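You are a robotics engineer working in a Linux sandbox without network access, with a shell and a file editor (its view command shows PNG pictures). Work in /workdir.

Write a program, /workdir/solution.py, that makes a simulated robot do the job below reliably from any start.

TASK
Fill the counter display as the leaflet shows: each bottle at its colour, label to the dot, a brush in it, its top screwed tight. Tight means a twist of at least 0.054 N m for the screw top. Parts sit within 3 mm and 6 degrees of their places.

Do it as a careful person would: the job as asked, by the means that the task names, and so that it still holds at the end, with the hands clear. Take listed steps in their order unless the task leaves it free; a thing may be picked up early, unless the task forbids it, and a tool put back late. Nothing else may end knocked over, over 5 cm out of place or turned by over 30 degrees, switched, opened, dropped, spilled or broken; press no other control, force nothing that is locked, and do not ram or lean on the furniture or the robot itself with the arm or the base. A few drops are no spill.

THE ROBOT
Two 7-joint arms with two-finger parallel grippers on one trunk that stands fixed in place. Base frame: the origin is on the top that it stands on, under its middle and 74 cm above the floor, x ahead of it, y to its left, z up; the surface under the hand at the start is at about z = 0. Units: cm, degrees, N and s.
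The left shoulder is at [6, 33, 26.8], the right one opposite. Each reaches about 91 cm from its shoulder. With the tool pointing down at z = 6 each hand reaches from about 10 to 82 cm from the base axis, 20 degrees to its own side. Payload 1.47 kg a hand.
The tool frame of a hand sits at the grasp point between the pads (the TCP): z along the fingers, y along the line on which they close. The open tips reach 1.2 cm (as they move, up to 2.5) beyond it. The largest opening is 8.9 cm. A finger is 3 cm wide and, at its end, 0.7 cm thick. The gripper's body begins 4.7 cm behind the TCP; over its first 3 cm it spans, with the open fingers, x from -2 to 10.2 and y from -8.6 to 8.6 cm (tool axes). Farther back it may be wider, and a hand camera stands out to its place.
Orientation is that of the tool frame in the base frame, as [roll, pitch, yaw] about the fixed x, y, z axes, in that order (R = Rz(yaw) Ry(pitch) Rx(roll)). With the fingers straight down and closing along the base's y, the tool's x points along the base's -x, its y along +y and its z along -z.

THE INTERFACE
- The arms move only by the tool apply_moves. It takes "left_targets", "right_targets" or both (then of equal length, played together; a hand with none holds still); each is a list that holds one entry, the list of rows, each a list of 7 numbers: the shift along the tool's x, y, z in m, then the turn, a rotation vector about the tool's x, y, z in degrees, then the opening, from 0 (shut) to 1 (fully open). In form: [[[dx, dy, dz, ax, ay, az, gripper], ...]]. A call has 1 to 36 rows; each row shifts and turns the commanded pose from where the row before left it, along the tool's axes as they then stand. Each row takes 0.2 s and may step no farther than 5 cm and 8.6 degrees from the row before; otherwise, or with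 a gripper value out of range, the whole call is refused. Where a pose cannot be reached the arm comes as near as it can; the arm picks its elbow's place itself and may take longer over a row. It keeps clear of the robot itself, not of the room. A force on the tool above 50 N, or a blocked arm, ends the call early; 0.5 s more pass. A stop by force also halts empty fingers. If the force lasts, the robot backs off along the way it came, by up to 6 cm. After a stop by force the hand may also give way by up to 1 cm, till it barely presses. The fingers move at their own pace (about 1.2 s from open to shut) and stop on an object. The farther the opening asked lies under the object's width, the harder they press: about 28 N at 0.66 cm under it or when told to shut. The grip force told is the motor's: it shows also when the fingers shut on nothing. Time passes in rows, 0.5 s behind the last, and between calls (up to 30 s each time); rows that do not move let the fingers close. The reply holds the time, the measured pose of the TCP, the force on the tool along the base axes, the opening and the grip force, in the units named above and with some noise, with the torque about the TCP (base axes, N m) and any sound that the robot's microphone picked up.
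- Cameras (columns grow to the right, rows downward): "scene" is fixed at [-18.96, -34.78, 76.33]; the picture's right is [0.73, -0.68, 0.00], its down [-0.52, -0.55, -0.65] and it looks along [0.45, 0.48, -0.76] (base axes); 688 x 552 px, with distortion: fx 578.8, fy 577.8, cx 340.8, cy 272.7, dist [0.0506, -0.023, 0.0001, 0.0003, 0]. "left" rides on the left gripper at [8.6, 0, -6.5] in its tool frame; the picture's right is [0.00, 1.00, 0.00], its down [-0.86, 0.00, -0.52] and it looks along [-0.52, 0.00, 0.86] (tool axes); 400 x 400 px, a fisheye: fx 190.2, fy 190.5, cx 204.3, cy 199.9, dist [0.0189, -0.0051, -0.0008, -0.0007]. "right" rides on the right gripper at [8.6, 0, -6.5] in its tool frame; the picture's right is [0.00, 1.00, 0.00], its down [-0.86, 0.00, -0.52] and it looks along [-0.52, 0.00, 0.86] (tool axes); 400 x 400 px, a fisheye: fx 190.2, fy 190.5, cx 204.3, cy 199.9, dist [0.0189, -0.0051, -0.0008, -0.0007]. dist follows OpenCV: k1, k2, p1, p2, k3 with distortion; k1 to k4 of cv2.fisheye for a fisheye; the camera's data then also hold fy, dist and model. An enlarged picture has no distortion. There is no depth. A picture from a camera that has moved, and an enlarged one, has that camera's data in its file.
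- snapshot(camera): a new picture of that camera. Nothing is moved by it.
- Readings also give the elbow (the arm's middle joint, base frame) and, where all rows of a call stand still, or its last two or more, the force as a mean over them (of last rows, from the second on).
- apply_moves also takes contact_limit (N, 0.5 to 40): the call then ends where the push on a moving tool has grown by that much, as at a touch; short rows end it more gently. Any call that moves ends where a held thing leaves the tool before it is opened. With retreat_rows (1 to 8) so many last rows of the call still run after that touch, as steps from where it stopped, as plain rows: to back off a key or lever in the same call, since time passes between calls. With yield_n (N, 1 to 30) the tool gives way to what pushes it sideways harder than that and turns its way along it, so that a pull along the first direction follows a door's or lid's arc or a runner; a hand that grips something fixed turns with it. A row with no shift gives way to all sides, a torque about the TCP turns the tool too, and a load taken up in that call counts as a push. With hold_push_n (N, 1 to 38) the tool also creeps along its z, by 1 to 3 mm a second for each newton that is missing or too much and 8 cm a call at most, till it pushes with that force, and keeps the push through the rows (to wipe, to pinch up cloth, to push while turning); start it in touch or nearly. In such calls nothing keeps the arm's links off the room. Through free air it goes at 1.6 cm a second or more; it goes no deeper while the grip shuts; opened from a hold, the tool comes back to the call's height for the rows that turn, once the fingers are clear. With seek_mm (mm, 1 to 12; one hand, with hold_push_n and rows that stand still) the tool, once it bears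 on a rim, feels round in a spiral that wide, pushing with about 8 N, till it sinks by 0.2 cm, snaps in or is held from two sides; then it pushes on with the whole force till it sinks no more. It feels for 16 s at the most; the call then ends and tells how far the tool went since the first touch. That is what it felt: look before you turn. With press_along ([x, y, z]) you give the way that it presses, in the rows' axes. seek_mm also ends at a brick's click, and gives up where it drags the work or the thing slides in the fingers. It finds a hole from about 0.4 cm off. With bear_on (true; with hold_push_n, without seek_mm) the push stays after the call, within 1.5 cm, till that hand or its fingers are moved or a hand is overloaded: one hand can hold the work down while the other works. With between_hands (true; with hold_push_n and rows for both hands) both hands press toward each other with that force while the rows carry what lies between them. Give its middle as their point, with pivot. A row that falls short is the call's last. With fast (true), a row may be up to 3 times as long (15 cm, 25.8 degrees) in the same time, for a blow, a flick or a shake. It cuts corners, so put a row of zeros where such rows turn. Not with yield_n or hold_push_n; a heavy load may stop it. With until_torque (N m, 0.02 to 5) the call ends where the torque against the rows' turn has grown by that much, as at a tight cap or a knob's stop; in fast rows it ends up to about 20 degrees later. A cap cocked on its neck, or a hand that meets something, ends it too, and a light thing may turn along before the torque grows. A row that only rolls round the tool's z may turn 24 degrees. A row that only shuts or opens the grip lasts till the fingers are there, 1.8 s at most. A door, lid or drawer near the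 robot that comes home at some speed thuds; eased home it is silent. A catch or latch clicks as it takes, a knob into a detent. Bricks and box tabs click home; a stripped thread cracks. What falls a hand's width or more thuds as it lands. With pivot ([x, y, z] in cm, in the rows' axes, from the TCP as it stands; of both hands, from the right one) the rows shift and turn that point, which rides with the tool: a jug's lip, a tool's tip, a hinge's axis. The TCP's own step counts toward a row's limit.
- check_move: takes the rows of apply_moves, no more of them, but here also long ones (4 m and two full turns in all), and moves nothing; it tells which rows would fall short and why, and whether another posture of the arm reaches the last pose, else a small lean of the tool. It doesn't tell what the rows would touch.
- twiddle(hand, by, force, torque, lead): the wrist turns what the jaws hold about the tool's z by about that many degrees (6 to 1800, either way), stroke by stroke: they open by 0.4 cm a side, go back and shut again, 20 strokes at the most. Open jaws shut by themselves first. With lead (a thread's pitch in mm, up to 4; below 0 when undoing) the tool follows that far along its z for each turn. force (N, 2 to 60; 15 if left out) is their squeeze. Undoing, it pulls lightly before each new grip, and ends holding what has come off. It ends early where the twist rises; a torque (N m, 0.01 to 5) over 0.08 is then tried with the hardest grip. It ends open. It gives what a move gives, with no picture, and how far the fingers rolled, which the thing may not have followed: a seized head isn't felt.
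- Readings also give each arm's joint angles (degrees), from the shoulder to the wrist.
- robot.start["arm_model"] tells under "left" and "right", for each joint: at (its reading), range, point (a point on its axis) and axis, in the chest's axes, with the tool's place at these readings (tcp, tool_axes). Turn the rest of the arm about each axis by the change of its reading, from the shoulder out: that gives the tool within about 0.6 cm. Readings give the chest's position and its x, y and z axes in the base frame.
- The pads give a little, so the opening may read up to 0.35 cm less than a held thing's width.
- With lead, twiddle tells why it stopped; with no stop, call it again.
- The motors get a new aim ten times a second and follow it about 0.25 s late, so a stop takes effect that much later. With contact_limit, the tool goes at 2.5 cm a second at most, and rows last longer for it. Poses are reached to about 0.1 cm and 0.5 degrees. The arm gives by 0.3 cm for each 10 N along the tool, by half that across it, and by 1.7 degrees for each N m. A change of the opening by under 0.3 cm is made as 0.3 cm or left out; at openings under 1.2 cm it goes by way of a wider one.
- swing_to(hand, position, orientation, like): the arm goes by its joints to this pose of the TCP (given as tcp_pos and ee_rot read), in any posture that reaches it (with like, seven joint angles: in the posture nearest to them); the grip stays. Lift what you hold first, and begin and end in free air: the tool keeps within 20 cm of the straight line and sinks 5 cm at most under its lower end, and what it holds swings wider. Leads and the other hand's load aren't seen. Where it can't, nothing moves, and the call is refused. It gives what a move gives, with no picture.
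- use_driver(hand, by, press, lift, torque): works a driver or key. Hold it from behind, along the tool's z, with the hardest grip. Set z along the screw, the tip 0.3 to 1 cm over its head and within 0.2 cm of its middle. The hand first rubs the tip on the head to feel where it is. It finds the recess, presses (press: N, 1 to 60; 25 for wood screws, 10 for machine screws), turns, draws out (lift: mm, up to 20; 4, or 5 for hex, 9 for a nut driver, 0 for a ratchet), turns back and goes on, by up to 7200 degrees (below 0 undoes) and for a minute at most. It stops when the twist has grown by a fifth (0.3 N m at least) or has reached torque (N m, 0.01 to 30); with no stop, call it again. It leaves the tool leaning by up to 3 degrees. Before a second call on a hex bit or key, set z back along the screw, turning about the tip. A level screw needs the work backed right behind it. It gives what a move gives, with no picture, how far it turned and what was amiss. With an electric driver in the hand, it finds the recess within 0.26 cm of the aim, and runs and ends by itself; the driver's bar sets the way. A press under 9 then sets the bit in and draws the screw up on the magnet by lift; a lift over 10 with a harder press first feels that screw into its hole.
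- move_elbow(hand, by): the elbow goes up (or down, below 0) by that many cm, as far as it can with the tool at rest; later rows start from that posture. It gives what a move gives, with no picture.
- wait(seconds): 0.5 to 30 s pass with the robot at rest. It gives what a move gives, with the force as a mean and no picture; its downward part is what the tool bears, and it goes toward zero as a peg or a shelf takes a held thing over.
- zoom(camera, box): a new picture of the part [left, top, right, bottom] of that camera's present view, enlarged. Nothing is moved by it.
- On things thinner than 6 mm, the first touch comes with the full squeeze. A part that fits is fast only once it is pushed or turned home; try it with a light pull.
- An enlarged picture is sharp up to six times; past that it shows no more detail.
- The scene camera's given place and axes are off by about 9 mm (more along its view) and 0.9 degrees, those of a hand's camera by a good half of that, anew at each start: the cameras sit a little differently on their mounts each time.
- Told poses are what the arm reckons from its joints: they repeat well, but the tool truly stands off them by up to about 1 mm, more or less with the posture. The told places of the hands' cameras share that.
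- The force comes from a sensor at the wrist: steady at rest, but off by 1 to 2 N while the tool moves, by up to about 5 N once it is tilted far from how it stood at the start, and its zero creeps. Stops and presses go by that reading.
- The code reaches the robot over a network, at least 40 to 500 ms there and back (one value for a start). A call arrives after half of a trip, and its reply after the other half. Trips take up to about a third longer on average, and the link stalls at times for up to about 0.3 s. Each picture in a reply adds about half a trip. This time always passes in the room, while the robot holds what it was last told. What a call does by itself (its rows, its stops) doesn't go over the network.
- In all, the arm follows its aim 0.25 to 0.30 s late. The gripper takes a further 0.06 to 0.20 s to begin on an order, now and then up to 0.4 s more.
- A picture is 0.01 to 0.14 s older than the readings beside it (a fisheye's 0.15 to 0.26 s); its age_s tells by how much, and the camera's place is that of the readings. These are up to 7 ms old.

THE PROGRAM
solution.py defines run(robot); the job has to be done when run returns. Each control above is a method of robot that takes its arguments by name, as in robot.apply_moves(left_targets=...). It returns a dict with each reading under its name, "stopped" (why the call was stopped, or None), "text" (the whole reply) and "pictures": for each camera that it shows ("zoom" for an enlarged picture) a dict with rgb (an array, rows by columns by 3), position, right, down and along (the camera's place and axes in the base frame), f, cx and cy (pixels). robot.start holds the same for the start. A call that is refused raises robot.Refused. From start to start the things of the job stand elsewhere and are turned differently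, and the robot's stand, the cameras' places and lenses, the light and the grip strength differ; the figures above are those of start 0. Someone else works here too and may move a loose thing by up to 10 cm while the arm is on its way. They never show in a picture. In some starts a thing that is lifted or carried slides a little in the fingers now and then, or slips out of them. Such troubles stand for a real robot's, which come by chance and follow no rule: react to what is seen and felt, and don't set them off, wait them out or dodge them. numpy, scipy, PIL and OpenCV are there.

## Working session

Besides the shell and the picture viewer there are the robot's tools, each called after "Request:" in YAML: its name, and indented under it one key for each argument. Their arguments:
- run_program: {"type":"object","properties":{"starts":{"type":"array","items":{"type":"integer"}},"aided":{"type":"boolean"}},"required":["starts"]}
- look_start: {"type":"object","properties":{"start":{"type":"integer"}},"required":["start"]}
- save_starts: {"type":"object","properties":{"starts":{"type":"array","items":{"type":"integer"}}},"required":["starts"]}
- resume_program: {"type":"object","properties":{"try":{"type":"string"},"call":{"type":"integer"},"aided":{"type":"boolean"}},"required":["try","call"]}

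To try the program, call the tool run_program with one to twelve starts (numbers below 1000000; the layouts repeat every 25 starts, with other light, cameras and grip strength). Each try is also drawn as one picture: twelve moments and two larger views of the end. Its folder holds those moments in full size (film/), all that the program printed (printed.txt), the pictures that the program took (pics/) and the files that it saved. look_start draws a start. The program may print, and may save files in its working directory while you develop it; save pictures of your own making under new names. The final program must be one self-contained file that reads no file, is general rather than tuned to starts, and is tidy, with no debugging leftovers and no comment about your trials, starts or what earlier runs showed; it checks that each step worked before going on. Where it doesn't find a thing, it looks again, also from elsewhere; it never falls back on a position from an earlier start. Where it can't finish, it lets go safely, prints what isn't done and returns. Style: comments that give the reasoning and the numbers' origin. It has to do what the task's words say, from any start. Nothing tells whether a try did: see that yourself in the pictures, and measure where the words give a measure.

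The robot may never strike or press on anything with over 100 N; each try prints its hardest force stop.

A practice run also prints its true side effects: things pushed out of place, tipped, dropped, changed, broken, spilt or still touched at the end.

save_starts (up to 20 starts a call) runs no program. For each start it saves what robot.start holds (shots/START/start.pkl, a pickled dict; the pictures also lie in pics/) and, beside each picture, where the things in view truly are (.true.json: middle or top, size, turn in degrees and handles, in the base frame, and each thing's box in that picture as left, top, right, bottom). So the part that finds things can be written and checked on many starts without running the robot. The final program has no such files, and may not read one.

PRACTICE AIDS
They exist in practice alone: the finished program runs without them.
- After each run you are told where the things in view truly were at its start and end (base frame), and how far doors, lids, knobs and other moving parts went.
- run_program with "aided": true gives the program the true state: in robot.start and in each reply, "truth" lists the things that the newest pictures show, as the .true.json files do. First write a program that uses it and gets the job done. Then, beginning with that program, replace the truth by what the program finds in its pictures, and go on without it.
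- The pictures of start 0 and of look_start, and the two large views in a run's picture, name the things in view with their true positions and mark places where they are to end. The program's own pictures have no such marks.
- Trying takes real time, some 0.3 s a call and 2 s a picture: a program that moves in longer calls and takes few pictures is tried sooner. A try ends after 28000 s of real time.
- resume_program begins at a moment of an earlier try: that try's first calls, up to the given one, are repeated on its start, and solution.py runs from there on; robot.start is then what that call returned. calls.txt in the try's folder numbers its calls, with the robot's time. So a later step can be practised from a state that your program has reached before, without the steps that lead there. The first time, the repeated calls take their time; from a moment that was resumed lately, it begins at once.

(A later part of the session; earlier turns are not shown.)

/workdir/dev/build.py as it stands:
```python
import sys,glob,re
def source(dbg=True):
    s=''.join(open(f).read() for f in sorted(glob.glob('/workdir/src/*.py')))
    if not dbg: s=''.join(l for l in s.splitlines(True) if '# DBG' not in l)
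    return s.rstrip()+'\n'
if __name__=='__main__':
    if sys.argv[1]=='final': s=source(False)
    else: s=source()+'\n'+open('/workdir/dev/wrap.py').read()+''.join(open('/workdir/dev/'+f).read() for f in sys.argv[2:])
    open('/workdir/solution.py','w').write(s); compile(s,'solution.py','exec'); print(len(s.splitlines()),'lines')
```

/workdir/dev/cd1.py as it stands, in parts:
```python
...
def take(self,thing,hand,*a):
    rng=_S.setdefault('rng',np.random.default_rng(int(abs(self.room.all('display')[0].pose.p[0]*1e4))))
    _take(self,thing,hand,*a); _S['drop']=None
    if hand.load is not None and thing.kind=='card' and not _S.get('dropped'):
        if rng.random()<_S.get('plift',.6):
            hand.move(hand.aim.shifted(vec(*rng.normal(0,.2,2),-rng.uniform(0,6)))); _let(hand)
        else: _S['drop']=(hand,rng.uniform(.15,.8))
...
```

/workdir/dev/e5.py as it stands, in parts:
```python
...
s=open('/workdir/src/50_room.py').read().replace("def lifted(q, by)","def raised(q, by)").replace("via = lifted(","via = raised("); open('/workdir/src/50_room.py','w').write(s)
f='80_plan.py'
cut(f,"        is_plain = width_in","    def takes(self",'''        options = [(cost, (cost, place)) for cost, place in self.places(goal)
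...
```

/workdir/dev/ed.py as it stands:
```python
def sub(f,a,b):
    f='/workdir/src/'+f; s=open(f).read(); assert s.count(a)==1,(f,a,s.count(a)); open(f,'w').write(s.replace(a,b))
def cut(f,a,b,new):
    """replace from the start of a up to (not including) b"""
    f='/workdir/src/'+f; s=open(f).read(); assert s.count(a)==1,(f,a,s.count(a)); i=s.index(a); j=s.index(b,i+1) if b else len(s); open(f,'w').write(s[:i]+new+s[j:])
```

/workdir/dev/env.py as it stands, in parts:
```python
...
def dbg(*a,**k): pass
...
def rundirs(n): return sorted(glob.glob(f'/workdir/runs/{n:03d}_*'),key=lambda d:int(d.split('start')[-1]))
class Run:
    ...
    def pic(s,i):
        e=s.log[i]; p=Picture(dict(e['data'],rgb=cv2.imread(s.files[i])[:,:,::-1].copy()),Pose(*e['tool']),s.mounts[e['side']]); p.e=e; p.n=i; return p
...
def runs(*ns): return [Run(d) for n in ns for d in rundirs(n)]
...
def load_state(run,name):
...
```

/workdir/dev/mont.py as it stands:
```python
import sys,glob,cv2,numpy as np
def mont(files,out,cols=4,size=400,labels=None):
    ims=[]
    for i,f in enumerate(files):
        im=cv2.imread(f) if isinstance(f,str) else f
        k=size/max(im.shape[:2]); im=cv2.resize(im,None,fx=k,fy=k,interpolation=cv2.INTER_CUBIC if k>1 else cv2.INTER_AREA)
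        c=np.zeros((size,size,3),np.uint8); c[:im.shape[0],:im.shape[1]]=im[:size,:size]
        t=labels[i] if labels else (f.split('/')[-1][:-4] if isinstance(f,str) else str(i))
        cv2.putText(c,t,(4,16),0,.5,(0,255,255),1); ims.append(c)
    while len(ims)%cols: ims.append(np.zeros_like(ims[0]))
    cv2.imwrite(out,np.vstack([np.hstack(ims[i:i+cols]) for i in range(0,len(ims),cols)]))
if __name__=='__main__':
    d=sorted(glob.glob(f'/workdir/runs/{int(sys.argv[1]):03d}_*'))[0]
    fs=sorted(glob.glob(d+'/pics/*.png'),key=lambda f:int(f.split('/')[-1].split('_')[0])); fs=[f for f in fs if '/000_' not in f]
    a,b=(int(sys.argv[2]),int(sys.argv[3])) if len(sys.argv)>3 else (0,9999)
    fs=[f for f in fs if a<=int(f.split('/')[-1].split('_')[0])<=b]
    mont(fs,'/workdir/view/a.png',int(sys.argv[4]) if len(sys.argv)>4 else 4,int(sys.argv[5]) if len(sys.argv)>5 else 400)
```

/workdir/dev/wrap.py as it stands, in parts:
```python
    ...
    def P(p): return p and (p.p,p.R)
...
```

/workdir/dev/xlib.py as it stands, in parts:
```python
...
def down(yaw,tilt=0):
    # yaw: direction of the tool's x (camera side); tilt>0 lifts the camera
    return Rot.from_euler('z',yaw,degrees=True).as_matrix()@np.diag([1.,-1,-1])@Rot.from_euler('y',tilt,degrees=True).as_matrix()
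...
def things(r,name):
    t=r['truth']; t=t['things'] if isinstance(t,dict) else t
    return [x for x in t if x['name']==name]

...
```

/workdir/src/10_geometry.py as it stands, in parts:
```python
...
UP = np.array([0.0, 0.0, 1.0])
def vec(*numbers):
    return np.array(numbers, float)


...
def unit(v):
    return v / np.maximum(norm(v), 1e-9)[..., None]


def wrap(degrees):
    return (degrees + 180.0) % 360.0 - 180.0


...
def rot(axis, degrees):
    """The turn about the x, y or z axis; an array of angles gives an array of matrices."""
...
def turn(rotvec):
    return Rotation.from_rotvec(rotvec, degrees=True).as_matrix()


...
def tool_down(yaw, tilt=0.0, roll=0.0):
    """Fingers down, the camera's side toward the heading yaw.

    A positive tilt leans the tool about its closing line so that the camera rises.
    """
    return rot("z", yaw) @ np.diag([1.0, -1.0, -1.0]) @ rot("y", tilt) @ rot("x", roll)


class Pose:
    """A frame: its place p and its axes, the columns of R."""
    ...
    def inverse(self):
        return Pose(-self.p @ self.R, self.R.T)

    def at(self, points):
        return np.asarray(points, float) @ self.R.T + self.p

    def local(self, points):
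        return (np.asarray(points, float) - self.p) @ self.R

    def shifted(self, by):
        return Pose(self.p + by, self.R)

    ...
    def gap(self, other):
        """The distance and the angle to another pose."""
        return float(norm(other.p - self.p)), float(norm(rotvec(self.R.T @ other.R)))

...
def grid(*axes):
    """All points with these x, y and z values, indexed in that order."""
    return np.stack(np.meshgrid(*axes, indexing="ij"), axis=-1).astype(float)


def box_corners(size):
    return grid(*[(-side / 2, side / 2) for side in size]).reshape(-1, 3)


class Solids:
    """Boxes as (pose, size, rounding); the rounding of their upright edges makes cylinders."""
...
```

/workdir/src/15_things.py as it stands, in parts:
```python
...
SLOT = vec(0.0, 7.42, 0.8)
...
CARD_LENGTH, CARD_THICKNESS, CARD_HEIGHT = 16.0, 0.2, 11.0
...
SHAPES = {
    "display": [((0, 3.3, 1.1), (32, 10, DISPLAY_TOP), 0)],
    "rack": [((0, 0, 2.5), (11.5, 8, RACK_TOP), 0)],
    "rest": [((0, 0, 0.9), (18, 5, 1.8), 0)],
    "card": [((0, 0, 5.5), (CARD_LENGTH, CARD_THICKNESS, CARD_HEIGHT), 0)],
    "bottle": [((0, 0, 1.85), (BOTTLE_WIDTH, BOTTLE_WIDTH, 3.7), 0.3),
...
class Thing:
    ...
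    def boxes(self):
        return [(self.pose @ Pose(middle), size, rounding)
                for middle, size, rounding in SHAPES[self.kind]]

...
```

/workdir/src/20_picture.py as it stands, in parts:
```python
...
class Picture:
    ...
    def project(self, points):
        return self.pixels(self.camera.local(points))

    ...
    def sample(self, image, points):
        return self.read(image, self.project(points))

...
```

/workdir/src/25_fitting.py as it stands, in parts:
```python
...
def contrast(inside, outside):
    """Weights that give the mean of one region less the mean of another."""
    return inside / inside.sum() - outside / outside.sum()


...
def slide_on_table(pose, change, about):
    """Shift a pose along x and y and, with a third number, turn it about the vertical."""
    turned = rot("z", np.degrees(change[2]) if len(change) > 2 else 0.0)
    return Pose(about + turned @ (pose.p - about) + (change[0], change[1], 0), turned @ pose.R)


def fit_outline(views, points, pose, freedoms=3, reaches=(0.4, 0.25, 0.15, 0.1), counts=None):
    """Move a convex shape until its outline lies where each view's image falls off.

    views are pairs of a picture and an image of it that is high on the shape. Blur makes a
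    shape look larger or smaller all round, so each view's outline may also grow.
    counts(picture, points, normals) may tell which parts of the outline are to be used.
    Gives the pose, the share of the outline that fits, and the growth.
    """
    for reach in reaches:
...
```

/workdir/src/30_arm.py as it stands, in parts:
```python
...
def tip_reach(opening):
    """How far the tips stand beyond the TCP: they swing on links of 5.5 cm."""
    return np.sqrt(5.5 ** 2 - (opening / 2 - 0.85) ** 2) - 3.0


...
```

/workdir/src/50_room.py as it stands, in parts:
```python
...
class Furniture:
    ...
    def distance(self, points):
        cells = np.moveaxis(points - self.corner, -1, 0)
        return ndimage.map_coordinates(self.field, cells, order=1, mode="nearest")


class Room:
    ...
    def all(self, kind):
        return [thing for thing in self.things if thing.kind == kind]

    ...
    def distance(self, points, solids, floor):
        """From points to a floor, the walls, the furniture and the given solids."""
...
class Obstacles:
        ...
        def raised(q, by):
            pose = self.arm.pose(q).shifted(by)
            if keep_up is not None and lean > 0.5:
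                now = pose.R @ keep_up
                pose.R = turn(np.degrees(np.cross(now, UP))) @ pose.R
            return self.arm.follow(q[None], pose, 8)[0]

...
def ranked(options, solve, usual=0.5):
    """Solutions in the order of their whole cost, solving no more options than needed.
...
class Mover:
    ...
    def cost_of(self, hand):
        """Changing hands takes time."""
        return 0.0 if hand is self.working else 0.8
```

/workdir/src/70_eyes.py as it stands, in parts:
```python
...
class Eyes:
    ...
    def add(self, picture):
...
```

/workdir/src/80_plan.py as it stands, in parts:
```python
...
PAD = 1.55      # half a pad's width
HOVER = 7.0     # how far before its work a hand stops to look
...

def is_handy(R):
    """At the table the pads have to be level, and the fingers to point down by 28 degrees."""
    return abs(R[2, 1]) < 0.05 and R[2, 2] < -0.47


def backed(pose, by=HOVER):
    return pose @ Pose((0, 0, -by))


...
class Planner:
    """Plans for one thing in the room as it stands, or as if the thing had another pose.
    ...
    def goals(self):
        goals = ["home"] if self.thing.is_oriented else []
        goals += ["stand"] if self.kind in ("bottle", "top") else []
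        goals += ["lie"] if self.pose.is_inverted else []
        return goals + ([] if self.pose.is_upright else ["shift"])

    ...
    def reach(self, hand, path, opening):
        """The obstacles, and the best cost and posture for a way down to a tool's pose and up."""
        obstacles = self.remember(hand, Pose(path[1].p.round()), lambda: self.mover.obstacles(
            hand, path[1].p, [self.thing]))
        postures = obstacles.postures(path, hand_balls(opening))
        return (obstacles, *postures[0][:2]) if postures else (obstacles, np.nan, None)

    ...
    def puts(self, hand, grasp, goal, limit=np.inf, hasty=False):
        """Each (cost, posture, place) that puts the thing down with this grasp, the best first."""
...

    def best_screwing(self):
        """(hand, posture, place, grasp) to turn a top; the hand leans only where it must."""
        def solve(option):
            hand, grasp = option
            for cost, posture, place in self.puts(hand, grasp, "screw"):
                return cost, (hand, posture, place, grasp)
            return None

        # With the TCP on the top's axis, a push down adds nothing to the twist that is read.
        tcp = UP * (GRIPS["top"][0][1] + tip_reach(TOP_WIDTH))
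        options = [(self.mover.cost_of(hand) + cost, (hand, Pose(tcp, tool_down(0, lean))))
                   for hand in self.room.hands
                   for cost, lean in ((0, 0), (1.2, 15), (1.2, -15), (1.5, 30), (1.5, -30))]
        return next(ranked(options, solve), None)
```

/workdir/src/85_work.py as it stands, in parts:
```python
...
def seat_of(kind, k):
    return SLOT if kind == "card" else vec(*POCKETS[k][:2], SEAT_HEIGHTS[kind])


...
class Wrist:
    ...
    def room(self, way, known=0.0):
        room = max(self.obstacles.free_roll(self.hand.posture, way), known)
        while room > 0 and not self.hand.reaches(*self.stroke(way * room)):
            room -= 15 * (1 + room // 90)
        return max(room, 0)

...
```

View /workdir/view/a.png

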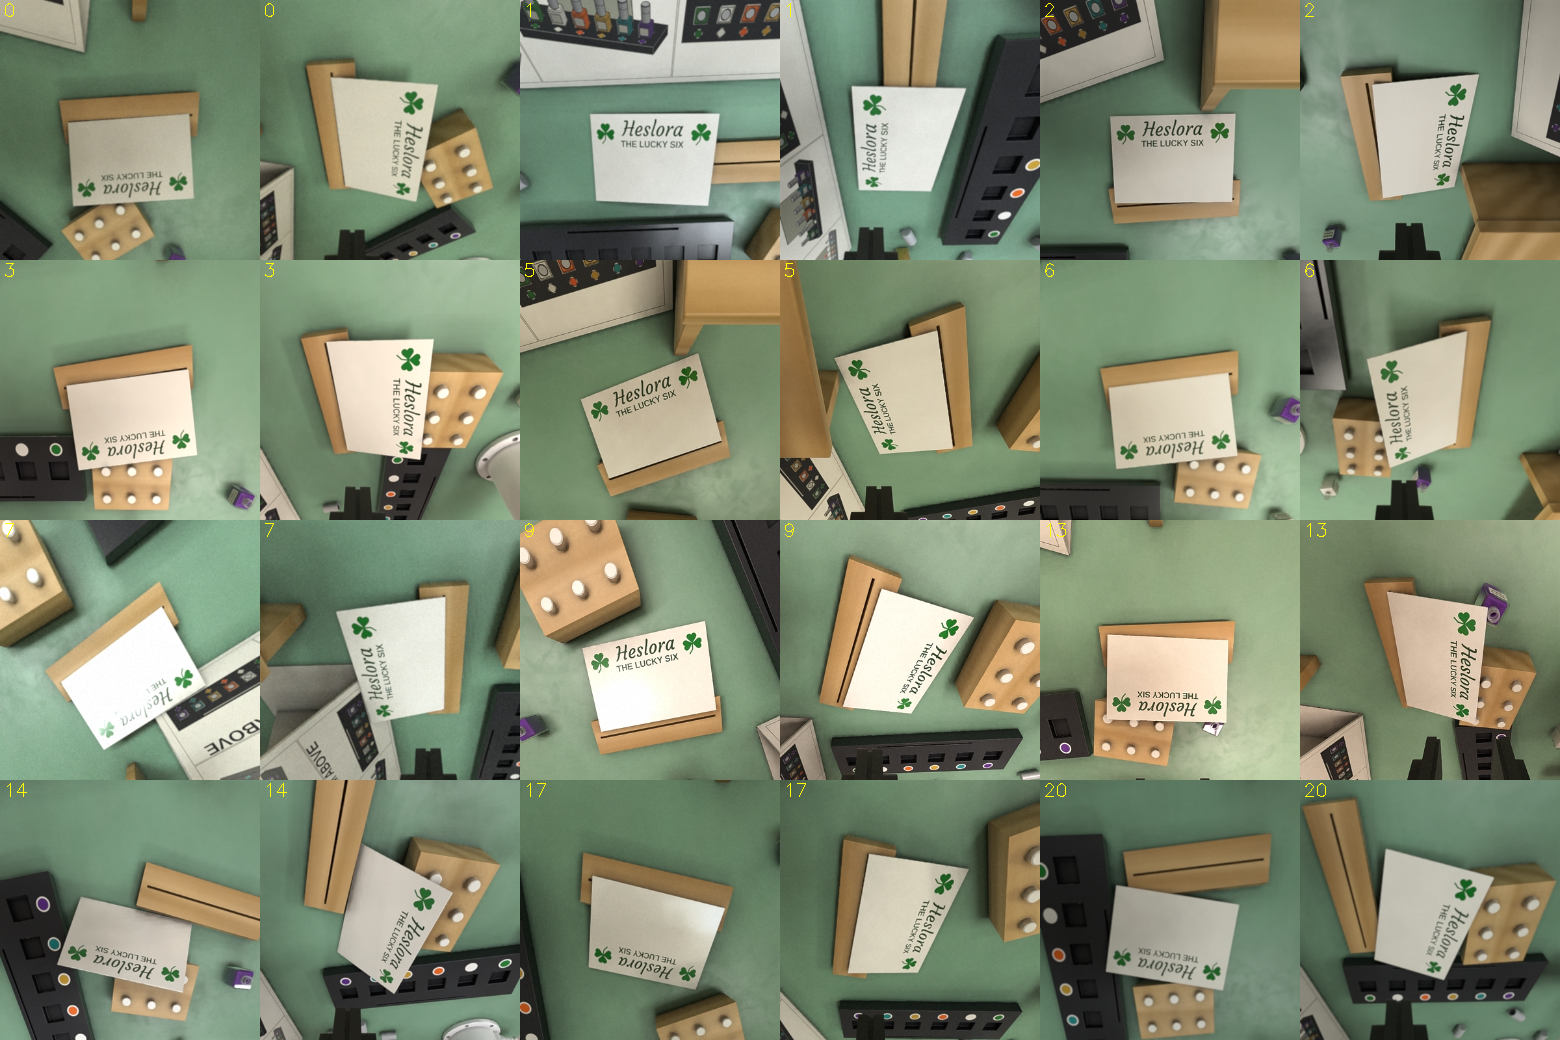

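```bash
cd /workdir; grep -n "slide_on_table" src/*.py; sed -n 1,118p src/66_close.py; sed -n 1,40p src/30_arm.py; cat dev/ed.py
```

```text
src/25_fitting.py:55:def slide_on_table(pose, change, about):
src/25_fitting.py:87:            nudged = [slide_on_table(pose, change, about).at(pose.local(edge))
src/25_fitting.py:105:        pose = slide_on_table(pose, change[:freedoms], about)
# ======================================================================================
# Small things in enlarged pictures: what they are, where, and which way round
# ======================================================================================

def cylinder(radius, bottom, top):
    return np.vstack([circle(radius, bottom), circle(radius, top)])


# The convex part of each thing that stands out (of a bottle, the polish in its glass),
# and the faint parts that tell its ends apart.
CORES = {"bottle": box_corners((2.44, 2.44, 3.06)) + (0, 0, 1.83),
         "top": cylinder(TOP_WIDTH / 2, 0, TOP_LENGTH),
         "brush": cylinder(HEAD_WIDTH / 2, BRUSH_LENGTH - 1, BRUSH_LENGTH),
         "card": box_corners((CARD_LENGTH, CARD_THICKNESS, 9.8)) + (0, 0, 6.1)}
STEMS = {"bottle": cylinder(0.65, 3.7, BOTTLE_HEIGHT), "brush": cylinder(0.17, 0, 4.2)}

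# How a thing can rest with its core over the origin, and the yaws that look different.
LYING = {"bottle": Pose((-1.83, 0, BOTTLE_WIDTH / 2), rot("y", 90)),
         "top": Pose((-TOP_LENGTH / 2, 0, TOP_WIDTH / 2), rot("y", 90)),
         "brush": Pose((-4.7, 0, 0.15), rot("y", 84))}
ON_EDGE = Pose((-1.83, 0, BOTTLE_DIAGONAL / 2), rot("y", 90) @ rot("z", 45))
STANCES = [("bottle", Pose(), range(0, 90, 10)), ("bottle", LYING["bottle"], range(0, 360, 10)),
           ("bottle", ON_EDGE, range(0, 360, 10)), ("brush", LYING["brush"], range(0, 360, 6)),
           ("top", Pose(), [0]), ("top", LYING["top"], range(0, 180, 10))]


class View:
    """An enlarged picture, with what is known of the room taken out of it."""

    def __init__(self, picture, things):
        self.picture = picture
        self.foreign = picture.tinted.copy()    # 1 on what is neither the table nor a block
        known = np.zeros(self.foreign.shape, bool)
        for thing in things:
            for pose, size, _ in thing.boxes():
                if thing.kind in BLOCKS:
                    self.take_out(pose, vec(*size), thing.kind != "display")
                else:
                    known |= picture.cover(pose, size)
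            for dot in DOTS if thing.kind == "display" else ():
                known |= picture.cover(thing.pose @ Pose(dot), vec(2, 2, 0) * DOT_RADIUS)
        self.unknown = np.where(known, np.float32(0.3), self.foreign)

    def take_out(self, pose, size, is_wooden):
        """Each face has a light of its own. The rack's holes and the display are dark."""
        picture, eye = self.picture, pose.local(self.picture.camera.p)
        bright = picture.logs.max(axis=2)
        for axis in np.eye(3)[np.abs(eye) > size / 2]:
            face = pose @ Pose(np.sign(eye) * axis * size / 2)
            inner, outer = (picture.cover(face, size * (1 - axis) + more) for more in (0, 1))
            if inner.any():
                excess = bright - np.median(bright[inner])
                other = (picture.unlike(np.median(picture.tint[inner], axis=0)) * (excess > -0.7)
                         if is_wooden else np.clip(2 * excess - 0.8, 0, 1))
                self.foreign[outer] = np.minimum(self.foreign, other)[outer]


def upper_face(thing):
    heights = thing.pose.at(CORES[thing.kind])[:, 2]
    return CORES[thing.kind][heights > heights.mean() - 0.3]


def far_edges(picture, points, normals):
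    """The edges of an upper face, but for those under which the thing's side is seen."""
    downward = picture.project(points - UP) - picture.project(points)
    pixels_to_cm = picture.focal[0] / picture.camera.local(points)[:, 2]
    return np.sum(downward * normals, axis=1) < 0.15 * pixels_to_cm


def match_shape(views, thing, part, turns, reach):
    """The score and pose, near a thing's own, at which a part of it fits the views best."""
    pitch, half = 0.1, 60
    middle = thing.pose.at(part.mean(axis=0))
    points = patch(middle, reach + 6, pitch, middle[2])
    shown = [np.where(view.picture.inside(view.picture.project(points)),
                      view.picture.sample(view.unknown, points), 0.3) for view in views]
    stem = [STEMS[thing.kind]] if thing.kind in STEMS and thing.base is None else []
    stance = thing.pose.shifted(-middle * (1, 1, 0))

    def shadow(parts, pose, eye):
        mask = np.zeros((2 * half + 1,) * 2, np.float32)
        for corners in parts:
            rays = pose.at(corners) - eye
            on_plane = eye + rays * (middle[2] - eye[2]) / rays[:, 2:]
            cells = (on_plane - middle)[:, 1::-1] / pitch + half
            cv2.fillConvexPoly(mask, cv2.convexHull(np.int32(cells * 8)), 1, shift=3)
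        return mask

    def scores(yaw):
        pose, total = upright(middle * (1, 1, 0), yaw) @ stance, 0.0
        for view, image in zip(views, shown):
            plain = shadow([part] + stem, pose, view.picture.camera.p)
            whole = shadow([CORES[thing.kind]] + stem, pose, view.picture.camera.p)
            rim = cv2.dilate(whole, np.ones((3, 3)), iterations=4) - whole
            total = total + correlate(image, contrast(plain + whole, rim)) / len(views)
        return total

    score, place = best_place(points, scores, turns, middle, reach)
    return score, place @ stance


def locate(views, thing, turns=(-10, 0, 10), reach=1.0):
    """How well a small thing fits near its supposed pose, from 0 to 1, and its pose there.

    Upright sides mirror the ground: a bottle's always, the others' in some light.
    """
    is_bottle = thing.kind == "bottle"
    is_round = not is_bottle and abs(thing.pose.R[2, 2]) > 0.9
    whole, upper, found = CORES[thing.kind], upper_face(thing), []
    for part in [upper] if is_bottle else [whole, upper] if is_round else [whole]:
        score, pose = match_shape(views, thing, part, [0] if is_round else turns, reach)
        pose, fitting, growth = fit_outline([(view.picture, view.foreign) for view in views], part,
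                                            pose, 2 if is_round else 3,
                                            counts=far_edges if is_bottle else None)
        found.append(((score + fitting * (abs(growth) < 0.12)) / 2, pose))
    return max(found, key=lambda pair: pair[0])


# ======================================================================================
# The arms' shape and reach
# ======================================================================================

# The joints' axes and the links' lengths of arm_model with all joints at zero. The left
# arm is the mirror image of the right one.
JOINT_AXES = "zyzyzyz"
UPPER_ARM = vec(5.25, 0, 29.3)
FOREARM = vec(-7.75, 0, 34.25)
WRIST_TO_TCP = vec(-7.6, 0, 24.68)
TOOL_AT_ZERO = np.diag([-1.0, -1.0, 1.0])
FULL_OPENING = 8.88

# Balls (x, y, z, radius) that cover the links, read off side views of the arm. Links 1
# to 3 count from the shoulder, link 4 from the elbow, links 5 and 6 from the wrist.
LINK_BALLS = {
    1: [(0.9, 0, -7.5, 4.8), (-0.2, -0.4, 0.2, 5.8), (1.9, -2.1, -0.2, 3.8)],
    2: [(0, 8.5, 0, 4.7), (0, 8.5, 7, 4.3), (0, 4, 12, 4.7), (0, 0, 16, 4.6)],
    3: [(1, 1.5, 22, 4.5), (5.25, 5, 29.3, 4.3), (5.25, -1, 29.3, 4.3)],
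    4: [(0, -7.5, 0, 4.4), (-4.5, -6, 5.5, 4.3), (-7.75, -1, 11, 4.4)],
    5: [(0, 0, -16, 4.0), (0, -2.5, -11, 3.8), (0, -6, -5.5, 3.2), (0, -5.5, 0, 3.8)],
    6: [(0, 0, 0, 3.9), (-7.6, 0, -0.8, 3.9), (-4, 0, 2.5, 3.9), (-7.6, 0, 5, 3.9)],
}
BALL_LINK = np.array([link for link, balls in LINK_BALLS.items() for _ in balls])
BALLS = np.array([ball for balls in LINK_BALLS.values() for ball in balls], float)

# The robot keeps clear of itself as if its parts were thicker by a guard, which was
# measured with check_move. Most parts have the same one.
GUARD = 0.8

# Balls (x, y, z, radius, guard) for the gripper's body, its camera and the box on its back.
BODY_BALLS = np.array(
    [(0, y, -6.6, 2.5, 0.9) for y in (-3, 0, 3)] + [(0, y, -10, 3.2, 0.9) for y in (-2.2, 2.2)]
    + [(0, y, -14.5, 3.9, 0.3) for y in (-1, 1)]
    + [(9.3, 0, -8.1, 2.3, 0), (5.5, 0, -11.3, 1.2, 0), (-4.5, 0, -10, 2.3, 0)], float)
FINGER_BALLS = 28   # so many of hand_balls() belong to the fingers


def tip_reach(opening):
    """How far the tips stand beyond the TCP: they swing on links of 5.5 cm."""
def sub(f,a,b):
    f='/workdir/src/'+f; s=open(f).read(); assert s.count(a)==1,(f,a,s.count(a)); open(f,'w').write(s.replace(a,b))
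def cut(f,a,b,new):
    """replace from the start of a up to (not including) b"""
    f='/workdir/src/'+f; s=open(f).read(); assert s.count(a)==1,(f,a,s.count(a)); i=s.index(a); j=s.index(b,i+1) if b else len(s); open(f,'w').write(s[:i]+new+s[j:])
```

```bash
cd /workdir/dev; cat > ../src/67_card.py <<'EOF'
# ======================================================================================
# A card that has fallen: a white rectangle at any lean, with its print near the top edge
# ======================================================================================

CARD_MIDDLE = Pose(SHAPES["card"][0][0])
CARD_CORNERS = CARD_MIDDLE.at(box_corners(SHAPES["card"][0][1]))


def card_points(pitch, margin=0.0):
    """Points all over the card's plane, from its middle, that keep a margin to its edges."""
    xs, zs = (np.linspace(margin - side / 2, side / 2 - margin, round(side / pitch))
              for side in (CARD_LENGTH, CARD_HEIGHT))
    return grid(xs, [0], zs)[:, 0]


def search_card(pictures, near):
    """How well a card about a place fits whole pictures, and its pose or that upside down.

    The best of many random poses give rise to the next ones, with ever smaller changes.
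    """
    inner, outer = card_points(2.5, 0.7).reshape(-1, 3), card_points(2.0, -0.9)
    points = np.vstack([inner, outer[0], outer[-1], outer[1:-1, 0], outer[1:-1, -1]])
    weights = contrast(*(side(np.arange(len(points)), len(inner))
                         for side in (np.less, np.greater_equal)))
    unprinted = [cv2.morphologyEx(picture.white, cv2.MORPH_CLOSE, np.ones((5, 5)))
                 for picture in pictures]
    random, kept, brood = np.random.default_rng(0), 60, 40
    count = 4 * kept * brood
    middles = random.uniform((-20, -20, 0), (20, 20, 7), (count, 3)) + near * (1, 1, 0)
    R = rot("z", random.uniform(0, 360, count)) @ rot("x", random.uniform(10, 110, count))
    for spread in np.geomspace(1.5, 0.1, 12):
        places = middles[:, None] + points @ R.swapaxes(1, 2)
        scores = np.mean([picture.sample(image, places) @ weights
                          for picture, image in zip(pictures, unprinted)], axis=0)
        best = np.repeat(np.argsort(-scores)[:kept], brood)
        score, pose = scores[best[0]], Pose(middles[best[0]], R[best[0]])
        changes = random.normal(0, spread, (2, len(best), 3))
        middles, R = middles[best] + changes[0], turn(8 * changes[1]) @ R[best]
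    return score, pose @ CARD_MIDDLE.inverse()


def fit_card(pictures, pose):
    """How well the card's outline fits enlarged pictures, and its pose, with the print up."""
    pose, fitting, _ = fit_outline([(picture, picture.white) for picture in pictures],
                                   CARD_CORNERS, pose, 6, (1.2, 0.8, 0.5, 0.3, 0.2, 0.15))
    points = (pose @ CARD_MIDDLE).at(card_points(0.2, 0.7))
    ink = sum(np.abs(np.diff(picture.sample(picture.white, points), axis=0)).mean(axis=0)
              for picture in pictures)
    lower, upper = (half.mean() for half in np.array_split(ink, 2))
    dbg("ink", lower, upper)  # DBG
    return fitting, pose if upper > lower else pose @ Pose(UP * CARD_HEIGHT, rot("y", 180))


EOF
python3 - <<'EOF'
from ed import *
cut('25_fitting.py','def slide_on_table','def fit_outline','''def adjusted(pose, change, about):
    """Shift along x and y; further numbers turn about z, shift along it, and turn about x, y."""
    x, y, yaw, z, roll, pitch = np.pad(change, (0, 6 - len(change)))
    turned = turn(np.degrees([roll, pitch, yaw]))
    return Pose(about + turned @ (pose.p - about) + (x, y, z), turned @ pose.R)


''')
sub('25_fitting.py','[slide_on_table(pose, change, about)','[adjusted(pose, change, about)')
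sub('25_fitting.py','pose = slide_on_table(','pose = adjusted(')
EOF
cat > c2.py <<'EOF'
from env import *
ims=[]
for r in runs(*map(int,sys.argv[1:])):
    n=len(r.log); T=[t for t in r.log[-1]['truth'] if t['name']=='header card'][0]
    whole=[r.pic(i) for i in range(n-6,n-2) if r.log[i]['tag']=='overview']; close=[r.pic(n-2),r.pic(n-1)]
    near=vec(*T['centre'])+np.random.default_rng(r.n).uniform(-8,8,3)
    t0=time.time(); s,p=search_card(whole,near); t1=time.time()-t0
    f,q=fit_card(close,p)
    tilt=lambda p:np.degrees(np.arccos(p.R[2,2]))
    print(r.n,len(whole),'%.1fs score %.2f'%(t1,s),(p@CARD_MIDDLE).p-T['centre'],'fit %.2f'%f,(q@CARD_MIDDLE).p-T['centre'],'tilt %.1f/%d yaw %.1f'%(tilt(q),T['tilt'],wrap(2*(q.yaw-T['yaw']))/2),q.at(CARD_CORNERS)[:,2].min().round(2),q.at(CARD_CORNERS)[:,2].max().round(2),T['foot_top_z'])
    # without a card there
    k=[i for i in range(n-6) if r.log[i]['tag']=='overview']; old=[r.pic(i) for i in k]
    print('    upright: %.2f'%search_card(old,near)[0])
    for c in close:
        im=c.rgb[:,:,::-1].copy(); P=np.int32(c.project(q.at([(-8,0,0),(8,0,0),(8,0,11),(-8,0,11)])))
        cv2.polylines(im,[P],True,(0,0,255),1); cv2.line(im,tuple(P[2].tolist()),tuple(P[3].tolist()),(255,0,0),3); ims.append(im)
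mont(ims,'/workdir/view/a.png',8,190)
EOF
python3 c2.py 49
```

```text
0 4 0.5s score 0.41 [ 0.18 -0.12 -0.19] fit 1.00 [0.01 0.02 0.08] tilt 69.3/69 yaw -0.2 1.83 5.92 [1.7, 5.9]
    upright: 0.15
1 4 0.4s score 0.49 [-0.12  0.09  0.11] fit 1.00 [-0.05 -0.01  0.06] tilt 90.0/90 yaw 0.1 0.02 2.3 [0.0, 2.2]
    upright: 0.27
2 4 0.4s score 0.46 [-0.13 -0.11  0.01] fit 1.00 [-0.02 -0.01 -0.  ] tilt 101.4/102 yaw -0.3 0.08 2.52 [0.0, 2.5]
    upright: 0.15
3 4 0.4s score 0.46 [ 0.26  0.02 -0.14] fit 0.99 [-0.01 -0.03  0.05] tilt 73.4/73 yaw 0.4 1.89 5.8 [1.8, 5.8]
    upright: 0.11
5 4 0.4s score 0.41 [-0.22 -0.07  0.  ] fit 0.98 [-0.1  -0.07  0.13] tilt 102.0/102 yaw 0.0 -0.06 2.72 [0.0, 2.5]
    upright: 0.15
6 4 0.4s score 0.45 [ 0.06 -0.12  0.05] fit 1.00 [ 0.04 -0.05  0.04] tilt 67.6/68 yaw -0.4 1.67 6.22 [1.7, 6.1]
    upright: 0.15
7 4 0.4s score 0.54 [-0.14 -0.1  -0.29] fit 0.98 [ 0.03 -0.11  0.02] tilt 77.6/78 yaw -0.4 1.7 4.34 [1.8, 4.3]
    upright: 0.17
9 4 0.4s score 0.48 [-0.04 -0.03 -0.56] fit 1.00 [-0.02 -0.08 -0.03] tilt 101.2/101 yaw -0.2 -0.01 2.34 [0.0, 2.3]
    upright: 0.17
13 4 0.4s score 0.44 [ 0.24 -0.41 -0.41] fit 0.97 [-0.   -0.05 -0.  ] tilt 69.9/70 yaw -0.0 1.83 6.37 [1.8, 6.4]
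    upright: 0.14
14 4 0.4s score 0.42 [-0.26 -0.06  0.16] fit 0.95 [-0.09 -0.08  0.05] tilt 52.0/52 yaw -0.7 0.07 7.82 [0.0, 7.7]
    upright: 0.22
17 4 0.4s score 0.49 [ 0.27 -0.06  0.06] fit 1.00 [ 0.02 -0.07  0.04] tilt 102.5/102 yaw -0.1 0.04 2.65 [0.0, 2.6]
    upright: 0.16
20 4 0.4s score 0.54 [ 0.29  0.37 -0.09] fit 1.00 [0.07 0.06 0.05] tilt 75.8/76 yaw 0.3 1.71 5.6 [1.7, 5.6]
    upright: 0.15
```

```bash
cd /workdir/dev; python3 - <<'EOF'
from ed import *
sub('80_plan.py','''def is_handy(R):''','''def scoops(pose):
    """Pinches on the top edge of a card that has fallen, as (cost, opening, path, grasp).

    The hand is too thick to come in along the card, so it comes in more steeply, with one
    tip under the edge. As it rises, the card swings up about its far edge into the grasp.
    """
    points, tip = (pose @ CARD_MIDDLE).at(card_points(0.2)), tip_reach(CARD_THICKNESS)
    for x, yaw, lean, steeper, (depth, air) in itertools.product(
            np.linspace(-6.6, 6.6, 7), (0, 180), (0, 25, 50), (0, 15, 30, 42, 54),
            ((2.2, 1.1), (1.3, 0.7))):
        entry = Pose((x, 0, CARD_HEIGHT), tool_down(yaw, lean))
        inward = Pose((0, 0, depth - tip))
        tool = min((pose @ entry @ Pose(R=rot("x", sign * steeper)) @ inward for sign in (1, -1)),
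                   key=lambda tool: tool.R[2, 2])
        across, aside, ahead = tool.local(points).T
        pinched = aside[(np.abs(across) < PAD + 0.1) & (ahead < tip + 0.1)]
        tool = tool @ Pose((0, (pinched.min() + pinched.max()) / 2, 0))
        before, after = (pose @ entry).R[:, 2], tool.R[:, 2]
        far = entry.local(CARD_CORNERS)[:, 2].max()
        arc = [tool.shifted(far * (before - way)) for way in (unit(before + after), after)]
        yield (abs(x) / 4 + lean / 40 + steeper / 30 + 2.2 - depth, np.ptp(pinched) + air,
               [backed(tool), tool, *arc, arc[-1].raised(HOVER)], entry @ inward)


def is_handy(R):''')
sub('80_plan.py','''        return goals + ([] if self.pose.is_upright else ["shift"])''','''        return goals + ([] if self.pose.is_upright or self.kind == "card" else ["shift"])''')
sub('80_plan.py','''        goals += ["lie"] if self.pose.is_inverted else []''','''        goals += ["lie"] if self.kind == "top" and self.pose.is_inverted else []''')
sub('80_plan.py','''    def best_screwing(self):''','''    def best_scoop(self):
        """(hand, posture, opening, path, grasp) to take up a card that has fallen."""
        def solve(option):
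            hand, opening, path, grasp = option
            cost, posture = self.reach(hand, path, opening)[1:]
            for more, _, _ in self.puts(hand, grasp, "home") if posture is not None else ():
                return cost + more, (hand, posture, opening, path, grasp)
            return None

        options = [(cost + self.mover.cost_of(hand), (hand, *scoop))
                   for cost, *scoop in scoops(self.pose) for hand in self.room.hands]
        return next(ranked(options, solve, 1.5), None)

    def best_screwing(self):''')
EOF
grep -n "is_inverted" ../src/*.py
cat > c3.py <<'EOF'
from env import *
from multiprocessing import Pool
dirs={}
for n in (41,42,45,48):
    for d in rundirs(n): dirs[int(d.split('start')[-1])%25]=d
def filled(d):
    job=load_state(d,'seen'); room=job.room; D=room.all('display')[0]
    room.things=[t for t in room.things if t.kind not in('bottle','brush','top')]
    for k in range(6):
        for kind in ('bottle','top'): room.things.append(Thing(kind,D.pose@Pose(seat_of(kind,k)-(0,0,.5*(kind=='top'))),D))
    return job
def one(a):
    L,side=a; job=filled(dirs[L]); room=job.room; card=room.all('card')[0]; rest=card.base
    s=side*np.sign(rest.pose.R[0,1])   # side +1: away from the robot
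    P=Planner(room,job.mover,card,SLOT); name='B'
    others=Solids([b for t in room.things if t not in(card,rest) for b in t.boxes()])
    for tilt in range(0,91,2):
        pose=rest.pose@Pose((0,0,1.9),rot('x',-s*tilt)); pts=(pose@CARD_MIDDLE).at(card_points(.5)).reshape(-1,3)
        if min(others.distance(pts).min(),room.furniture.distance(pts).min()+1.5)<.1: name='A%d'%tilt; break
    else: pose=rest.pose@Pose((0,-s*4.2,1.9),rot('x',-s*90))
    card.pose,card.base=pose,None; t0=time.process_time()
    plan=Planner(room,job.mover,card,SLOT).best_scoop()
    if not plan: return L,side,name,None,round(time.process_time()-t0)
    h,q,o,path,g=plan; e=g.at((0,0,1.15))
    return L,side,name,h.side,'x %.1f lean %d steeper %d pitch %d open %.1f'%(e[0],np.degrees(np.arccos(-g.R[2,2]*.999999)),(pose@g).gap(path[1])[1],np.degrees(np.arcsin(-path[1].R[2,2])),o),round(time.process_time()-t0)
if __name__=='__main__':
    with Pool(8) as p:
        for r in p.imap(one,[(L,s) for s in (-1,1) for L in sorted(dirs)]): print(*r)
EOF
nproc; OMP_NUM_THREADS=1 OPENBLAS_NUM_THREADS=1 timeout 560 python3 c3.py
```

```text
../src/10_geometry.py:104:    def is_inverted(self):
../src/80_plan.py:154:        goals += ["lie"] if self.kind == "top" and self.pose.is_inverted else []
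../src/80_plan.py:213:        onward = "lie" if place.is_inverted else onward
2
0 -1 A72 left x 6.6 lean 0 steeper 14 pitch 33 open 1.7 2
1 -1 A66 left x -2.2 lean 0 steeper 54 pitch 78 open 4.2 3
2 -1 A88 right x 6.6 lean 25 steeper 42 pitch 43 open 2.3 3
3 -1 A72 right x 5.9 lean 50 steeper 53 pitch 62 open 5.1 3
4 -1 B right x 0.0 lean 0 steeper 54 pitch 54 open 2.5 3
5 -1 A62 left x 6.6 lean 0 steeper 42 pitch 70 open 3.1 4
6 -1 A72 left x -4.4 lean 0 steeper 54 pitch 72 open 4.2 2
7 -1 A66 left x -2.2 lean 0 steeper 14 pitch 39 open 1.7 0
8 -1 A72 left x 0.0 lean 0 steeper 54 pitch 72 open 4.2 2
9 -1 B left x -6.6 lean 0 steeper 42 pitch 42 open 1.9 3
10 -1 B left x 0.0 lean 0 steeper 54 pitch 54 open 2.5 3
11 -1 A88 left x 4.4 lean 25 steeper 54 pitch 55 open 3.2 3
12 -1 A58 right x -0.4 lean 25 steeper 0 pitch 28 open 1.1 3
13 -1 A66 left x 4.8 lean 25 steeper 54 pitch 72 open 4.8 2
14 -1 A68 left x 6.6 lean 0 steeper 29 pitch 52 open 2.4 2
15 -1 A66 right x 6.6 lean 25 steeper 0 pitch 21 open 0.7 2
16 -1 A66 right x 4.4 lean 0 steeper 0 pitch 24 open 1.1 1
17 -1 B left x 0.0 lean 0 steeper 54 pitch 54 open 2.5 2
18 -1 A72 left x -4.4 lean 0 steeper 42 pitch 59 open 3.1 3
19 -1 A72 left x 0.0 lean 0 steeper 53 pitch 72 open 4.2 0
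20 -1 B left x 4.4 lean 0 steeper 54 pitch 54 open 2.5 2
21 -1 B left x 6.6 lean 0 steeper 42 pitch 42 open 1.9 4
22 -1 B None 2
23 -1 B left x 6.6 lean 0 steeper 54 pitch 54 open 2.5 3
24 -1 A72 right x -2.6 lean 25 steeper 54 pitch 69 open 4.8 4
0 1 B None 2
1 1 B None 2
2 1 B None 2
3 1 B None 2
4 1 B None 2
5 1 B None 2
6 1 B None 2
7 1 B None 2
8 1 B None 2
9 1 B None 2
10 1 B None 2
11 1 B None 2
12 1 B None 3
13 1 B None 3
14 1 B None 3
15 1 B None 2
16 1 B None 2
17 1 B None 2
18 1 B None 2
19 1 B None 2
20 1 B None 2
21 1 B None 2
22 1 B None 2
23 1 B None 2
24 1 B None 2
```

```bash
cd /workdir/dev; cat > c4.py <<'EOF'
import env
from env import *
import c3
from multiprocessing import Pool
def scoops(pose):
    points, tip = (pose @ CARD_MIDDLE).at(card_points(0.2)), tip_reach(CARD_THICKNESS)
    for end, z, cam, lean, steeper, (depth, air) in itertools.product((1,-1),(10.2,9.2,8.2),(1,-1),(45,60,75,90),(30,42,54),((2.2, 1.1), (1.3, 0.7))):
        yaw=0 if end*cam>0 else 180
        R=tool_down(yaw,cam*lean)
        if R[0,2]*end>0: R=tool_down(yaw+180,cam*lean)
        entry = Pose((8*end, 0, z), R)
        inward = Pose((0, 0, depth - tip))
        tool = min((pose @ entry @ Pose(R=rot("x", sign * steeper)) @ inward for sign in (1, -1)), key=lambda tool: tool.R[2, 2])
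        across, aside, ahead = tool.local(points).T
        pinched = aside[(np.abs(across) < PAD + 0.1) & (ahead < tip + 0.1)]
        tool = tool @ Pose((0, (pinched.min() + pinched.max()) / 2, 0))
        before, after = (pose @ entry).R[:, 2], tool.R[:, 2]
        far = entry.local(CARD_CORNERS)[:, 2].max()
        arc = [tool.shifted(far * (before - way)) for way in (unit(before + after), after)]
        yield (lean / 40 + steeper / 30 + 2.2 - depth, np.ptp(pinched) + air, [backed(tool), tool, *arc, arc[-1].raised(HOVER)], entry @ inward)
def one(a):
    L,over=a; job=c3.filled(c3.dirs[L]); room=job.room; card=room.all('card')[0]; rest=card.base; s=np.sign(rest.pose.R[0,1])
    card.pose,card.base=rest.pose@Pose((0,-s*over,1.9),rot('x',-s*90)),None
    P=Planner(room,job.mover,card,SLOT); take=set(); both=set(); put=set()
    for c,o,path,g in scoops(card.pose):
        key=(round(np.degrees(np.arccos(-g.R[2,2]*.999999))),'up' if g.R[2,0]>0 else 'down')
        for h in room.hands:
            if P.reach(h,path,o)[2] is not None:
                take.add(key)
                if any(P.puts(h,g,'home',hasty=True)): both.add(key)
    return L,over,rest.pose.p[:2].round(),'take',len(take),'both',sorted(both)
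if __name__=='__main__':
    with Pool(2) as p:
        for r in p.imap(one,[(L,s) for s in (4.2,) for L in sorted(c3.dirs)]): print(*r)
EOF
OMP_NUM_THREADS=1 OPENBLAS_NUM_THREADS=1 timeout 560 python3 c4.py
```

```text
0 4.2 [38. -7.] take 0 both []
1 4.2 [ 35. -31.] take 0 both []
2 4.2 [ 38. -44.] take 0 both []
3 4.2 [ 36. -44.] take 1 both []
4 4.2 [ 39. -18.] take 0 both []
5 4.2 [ 31. -12.] take 5 both [(75, 'up'), (90, 'up')]
6 4.2 [ 35. -26.] take 1 both []
7 4.2 [ 33. -12.] take 2 both []
8 4.2 [ 37. -14.] take 0 both []
9 4.2 [38. -8.] take 2 both []
10 4.2 [38. -9.] take 0 both []
11 4.2 [37. -6.] take 4 both []
12 4.2 [ 32. -47.] take 1 both []
13 4.2 [ 36. -30.] take 1 both []
14 4.2 [35. -9.] take 2 both []
15 4.2 [ 37. -46.] take 0 both []
16 4.2 [ 37. -38.] take 3 both []
17 4.2 [ 38. -11.] take 1 both []
18 4.2 [ 33. -25.] take 1 both []
19 4.2 [ 34. -21.] take 4 both []
20 4.2 [ 39. -12.] take 0 both []
21 4.2 [41.  5.] take 0 both []
22 4.2 [38. -5.] take 0 both []
23 4.2 [ 38. -19.] take 0 both []
24 4.2 [ 38. -42.] take 0 both []
```

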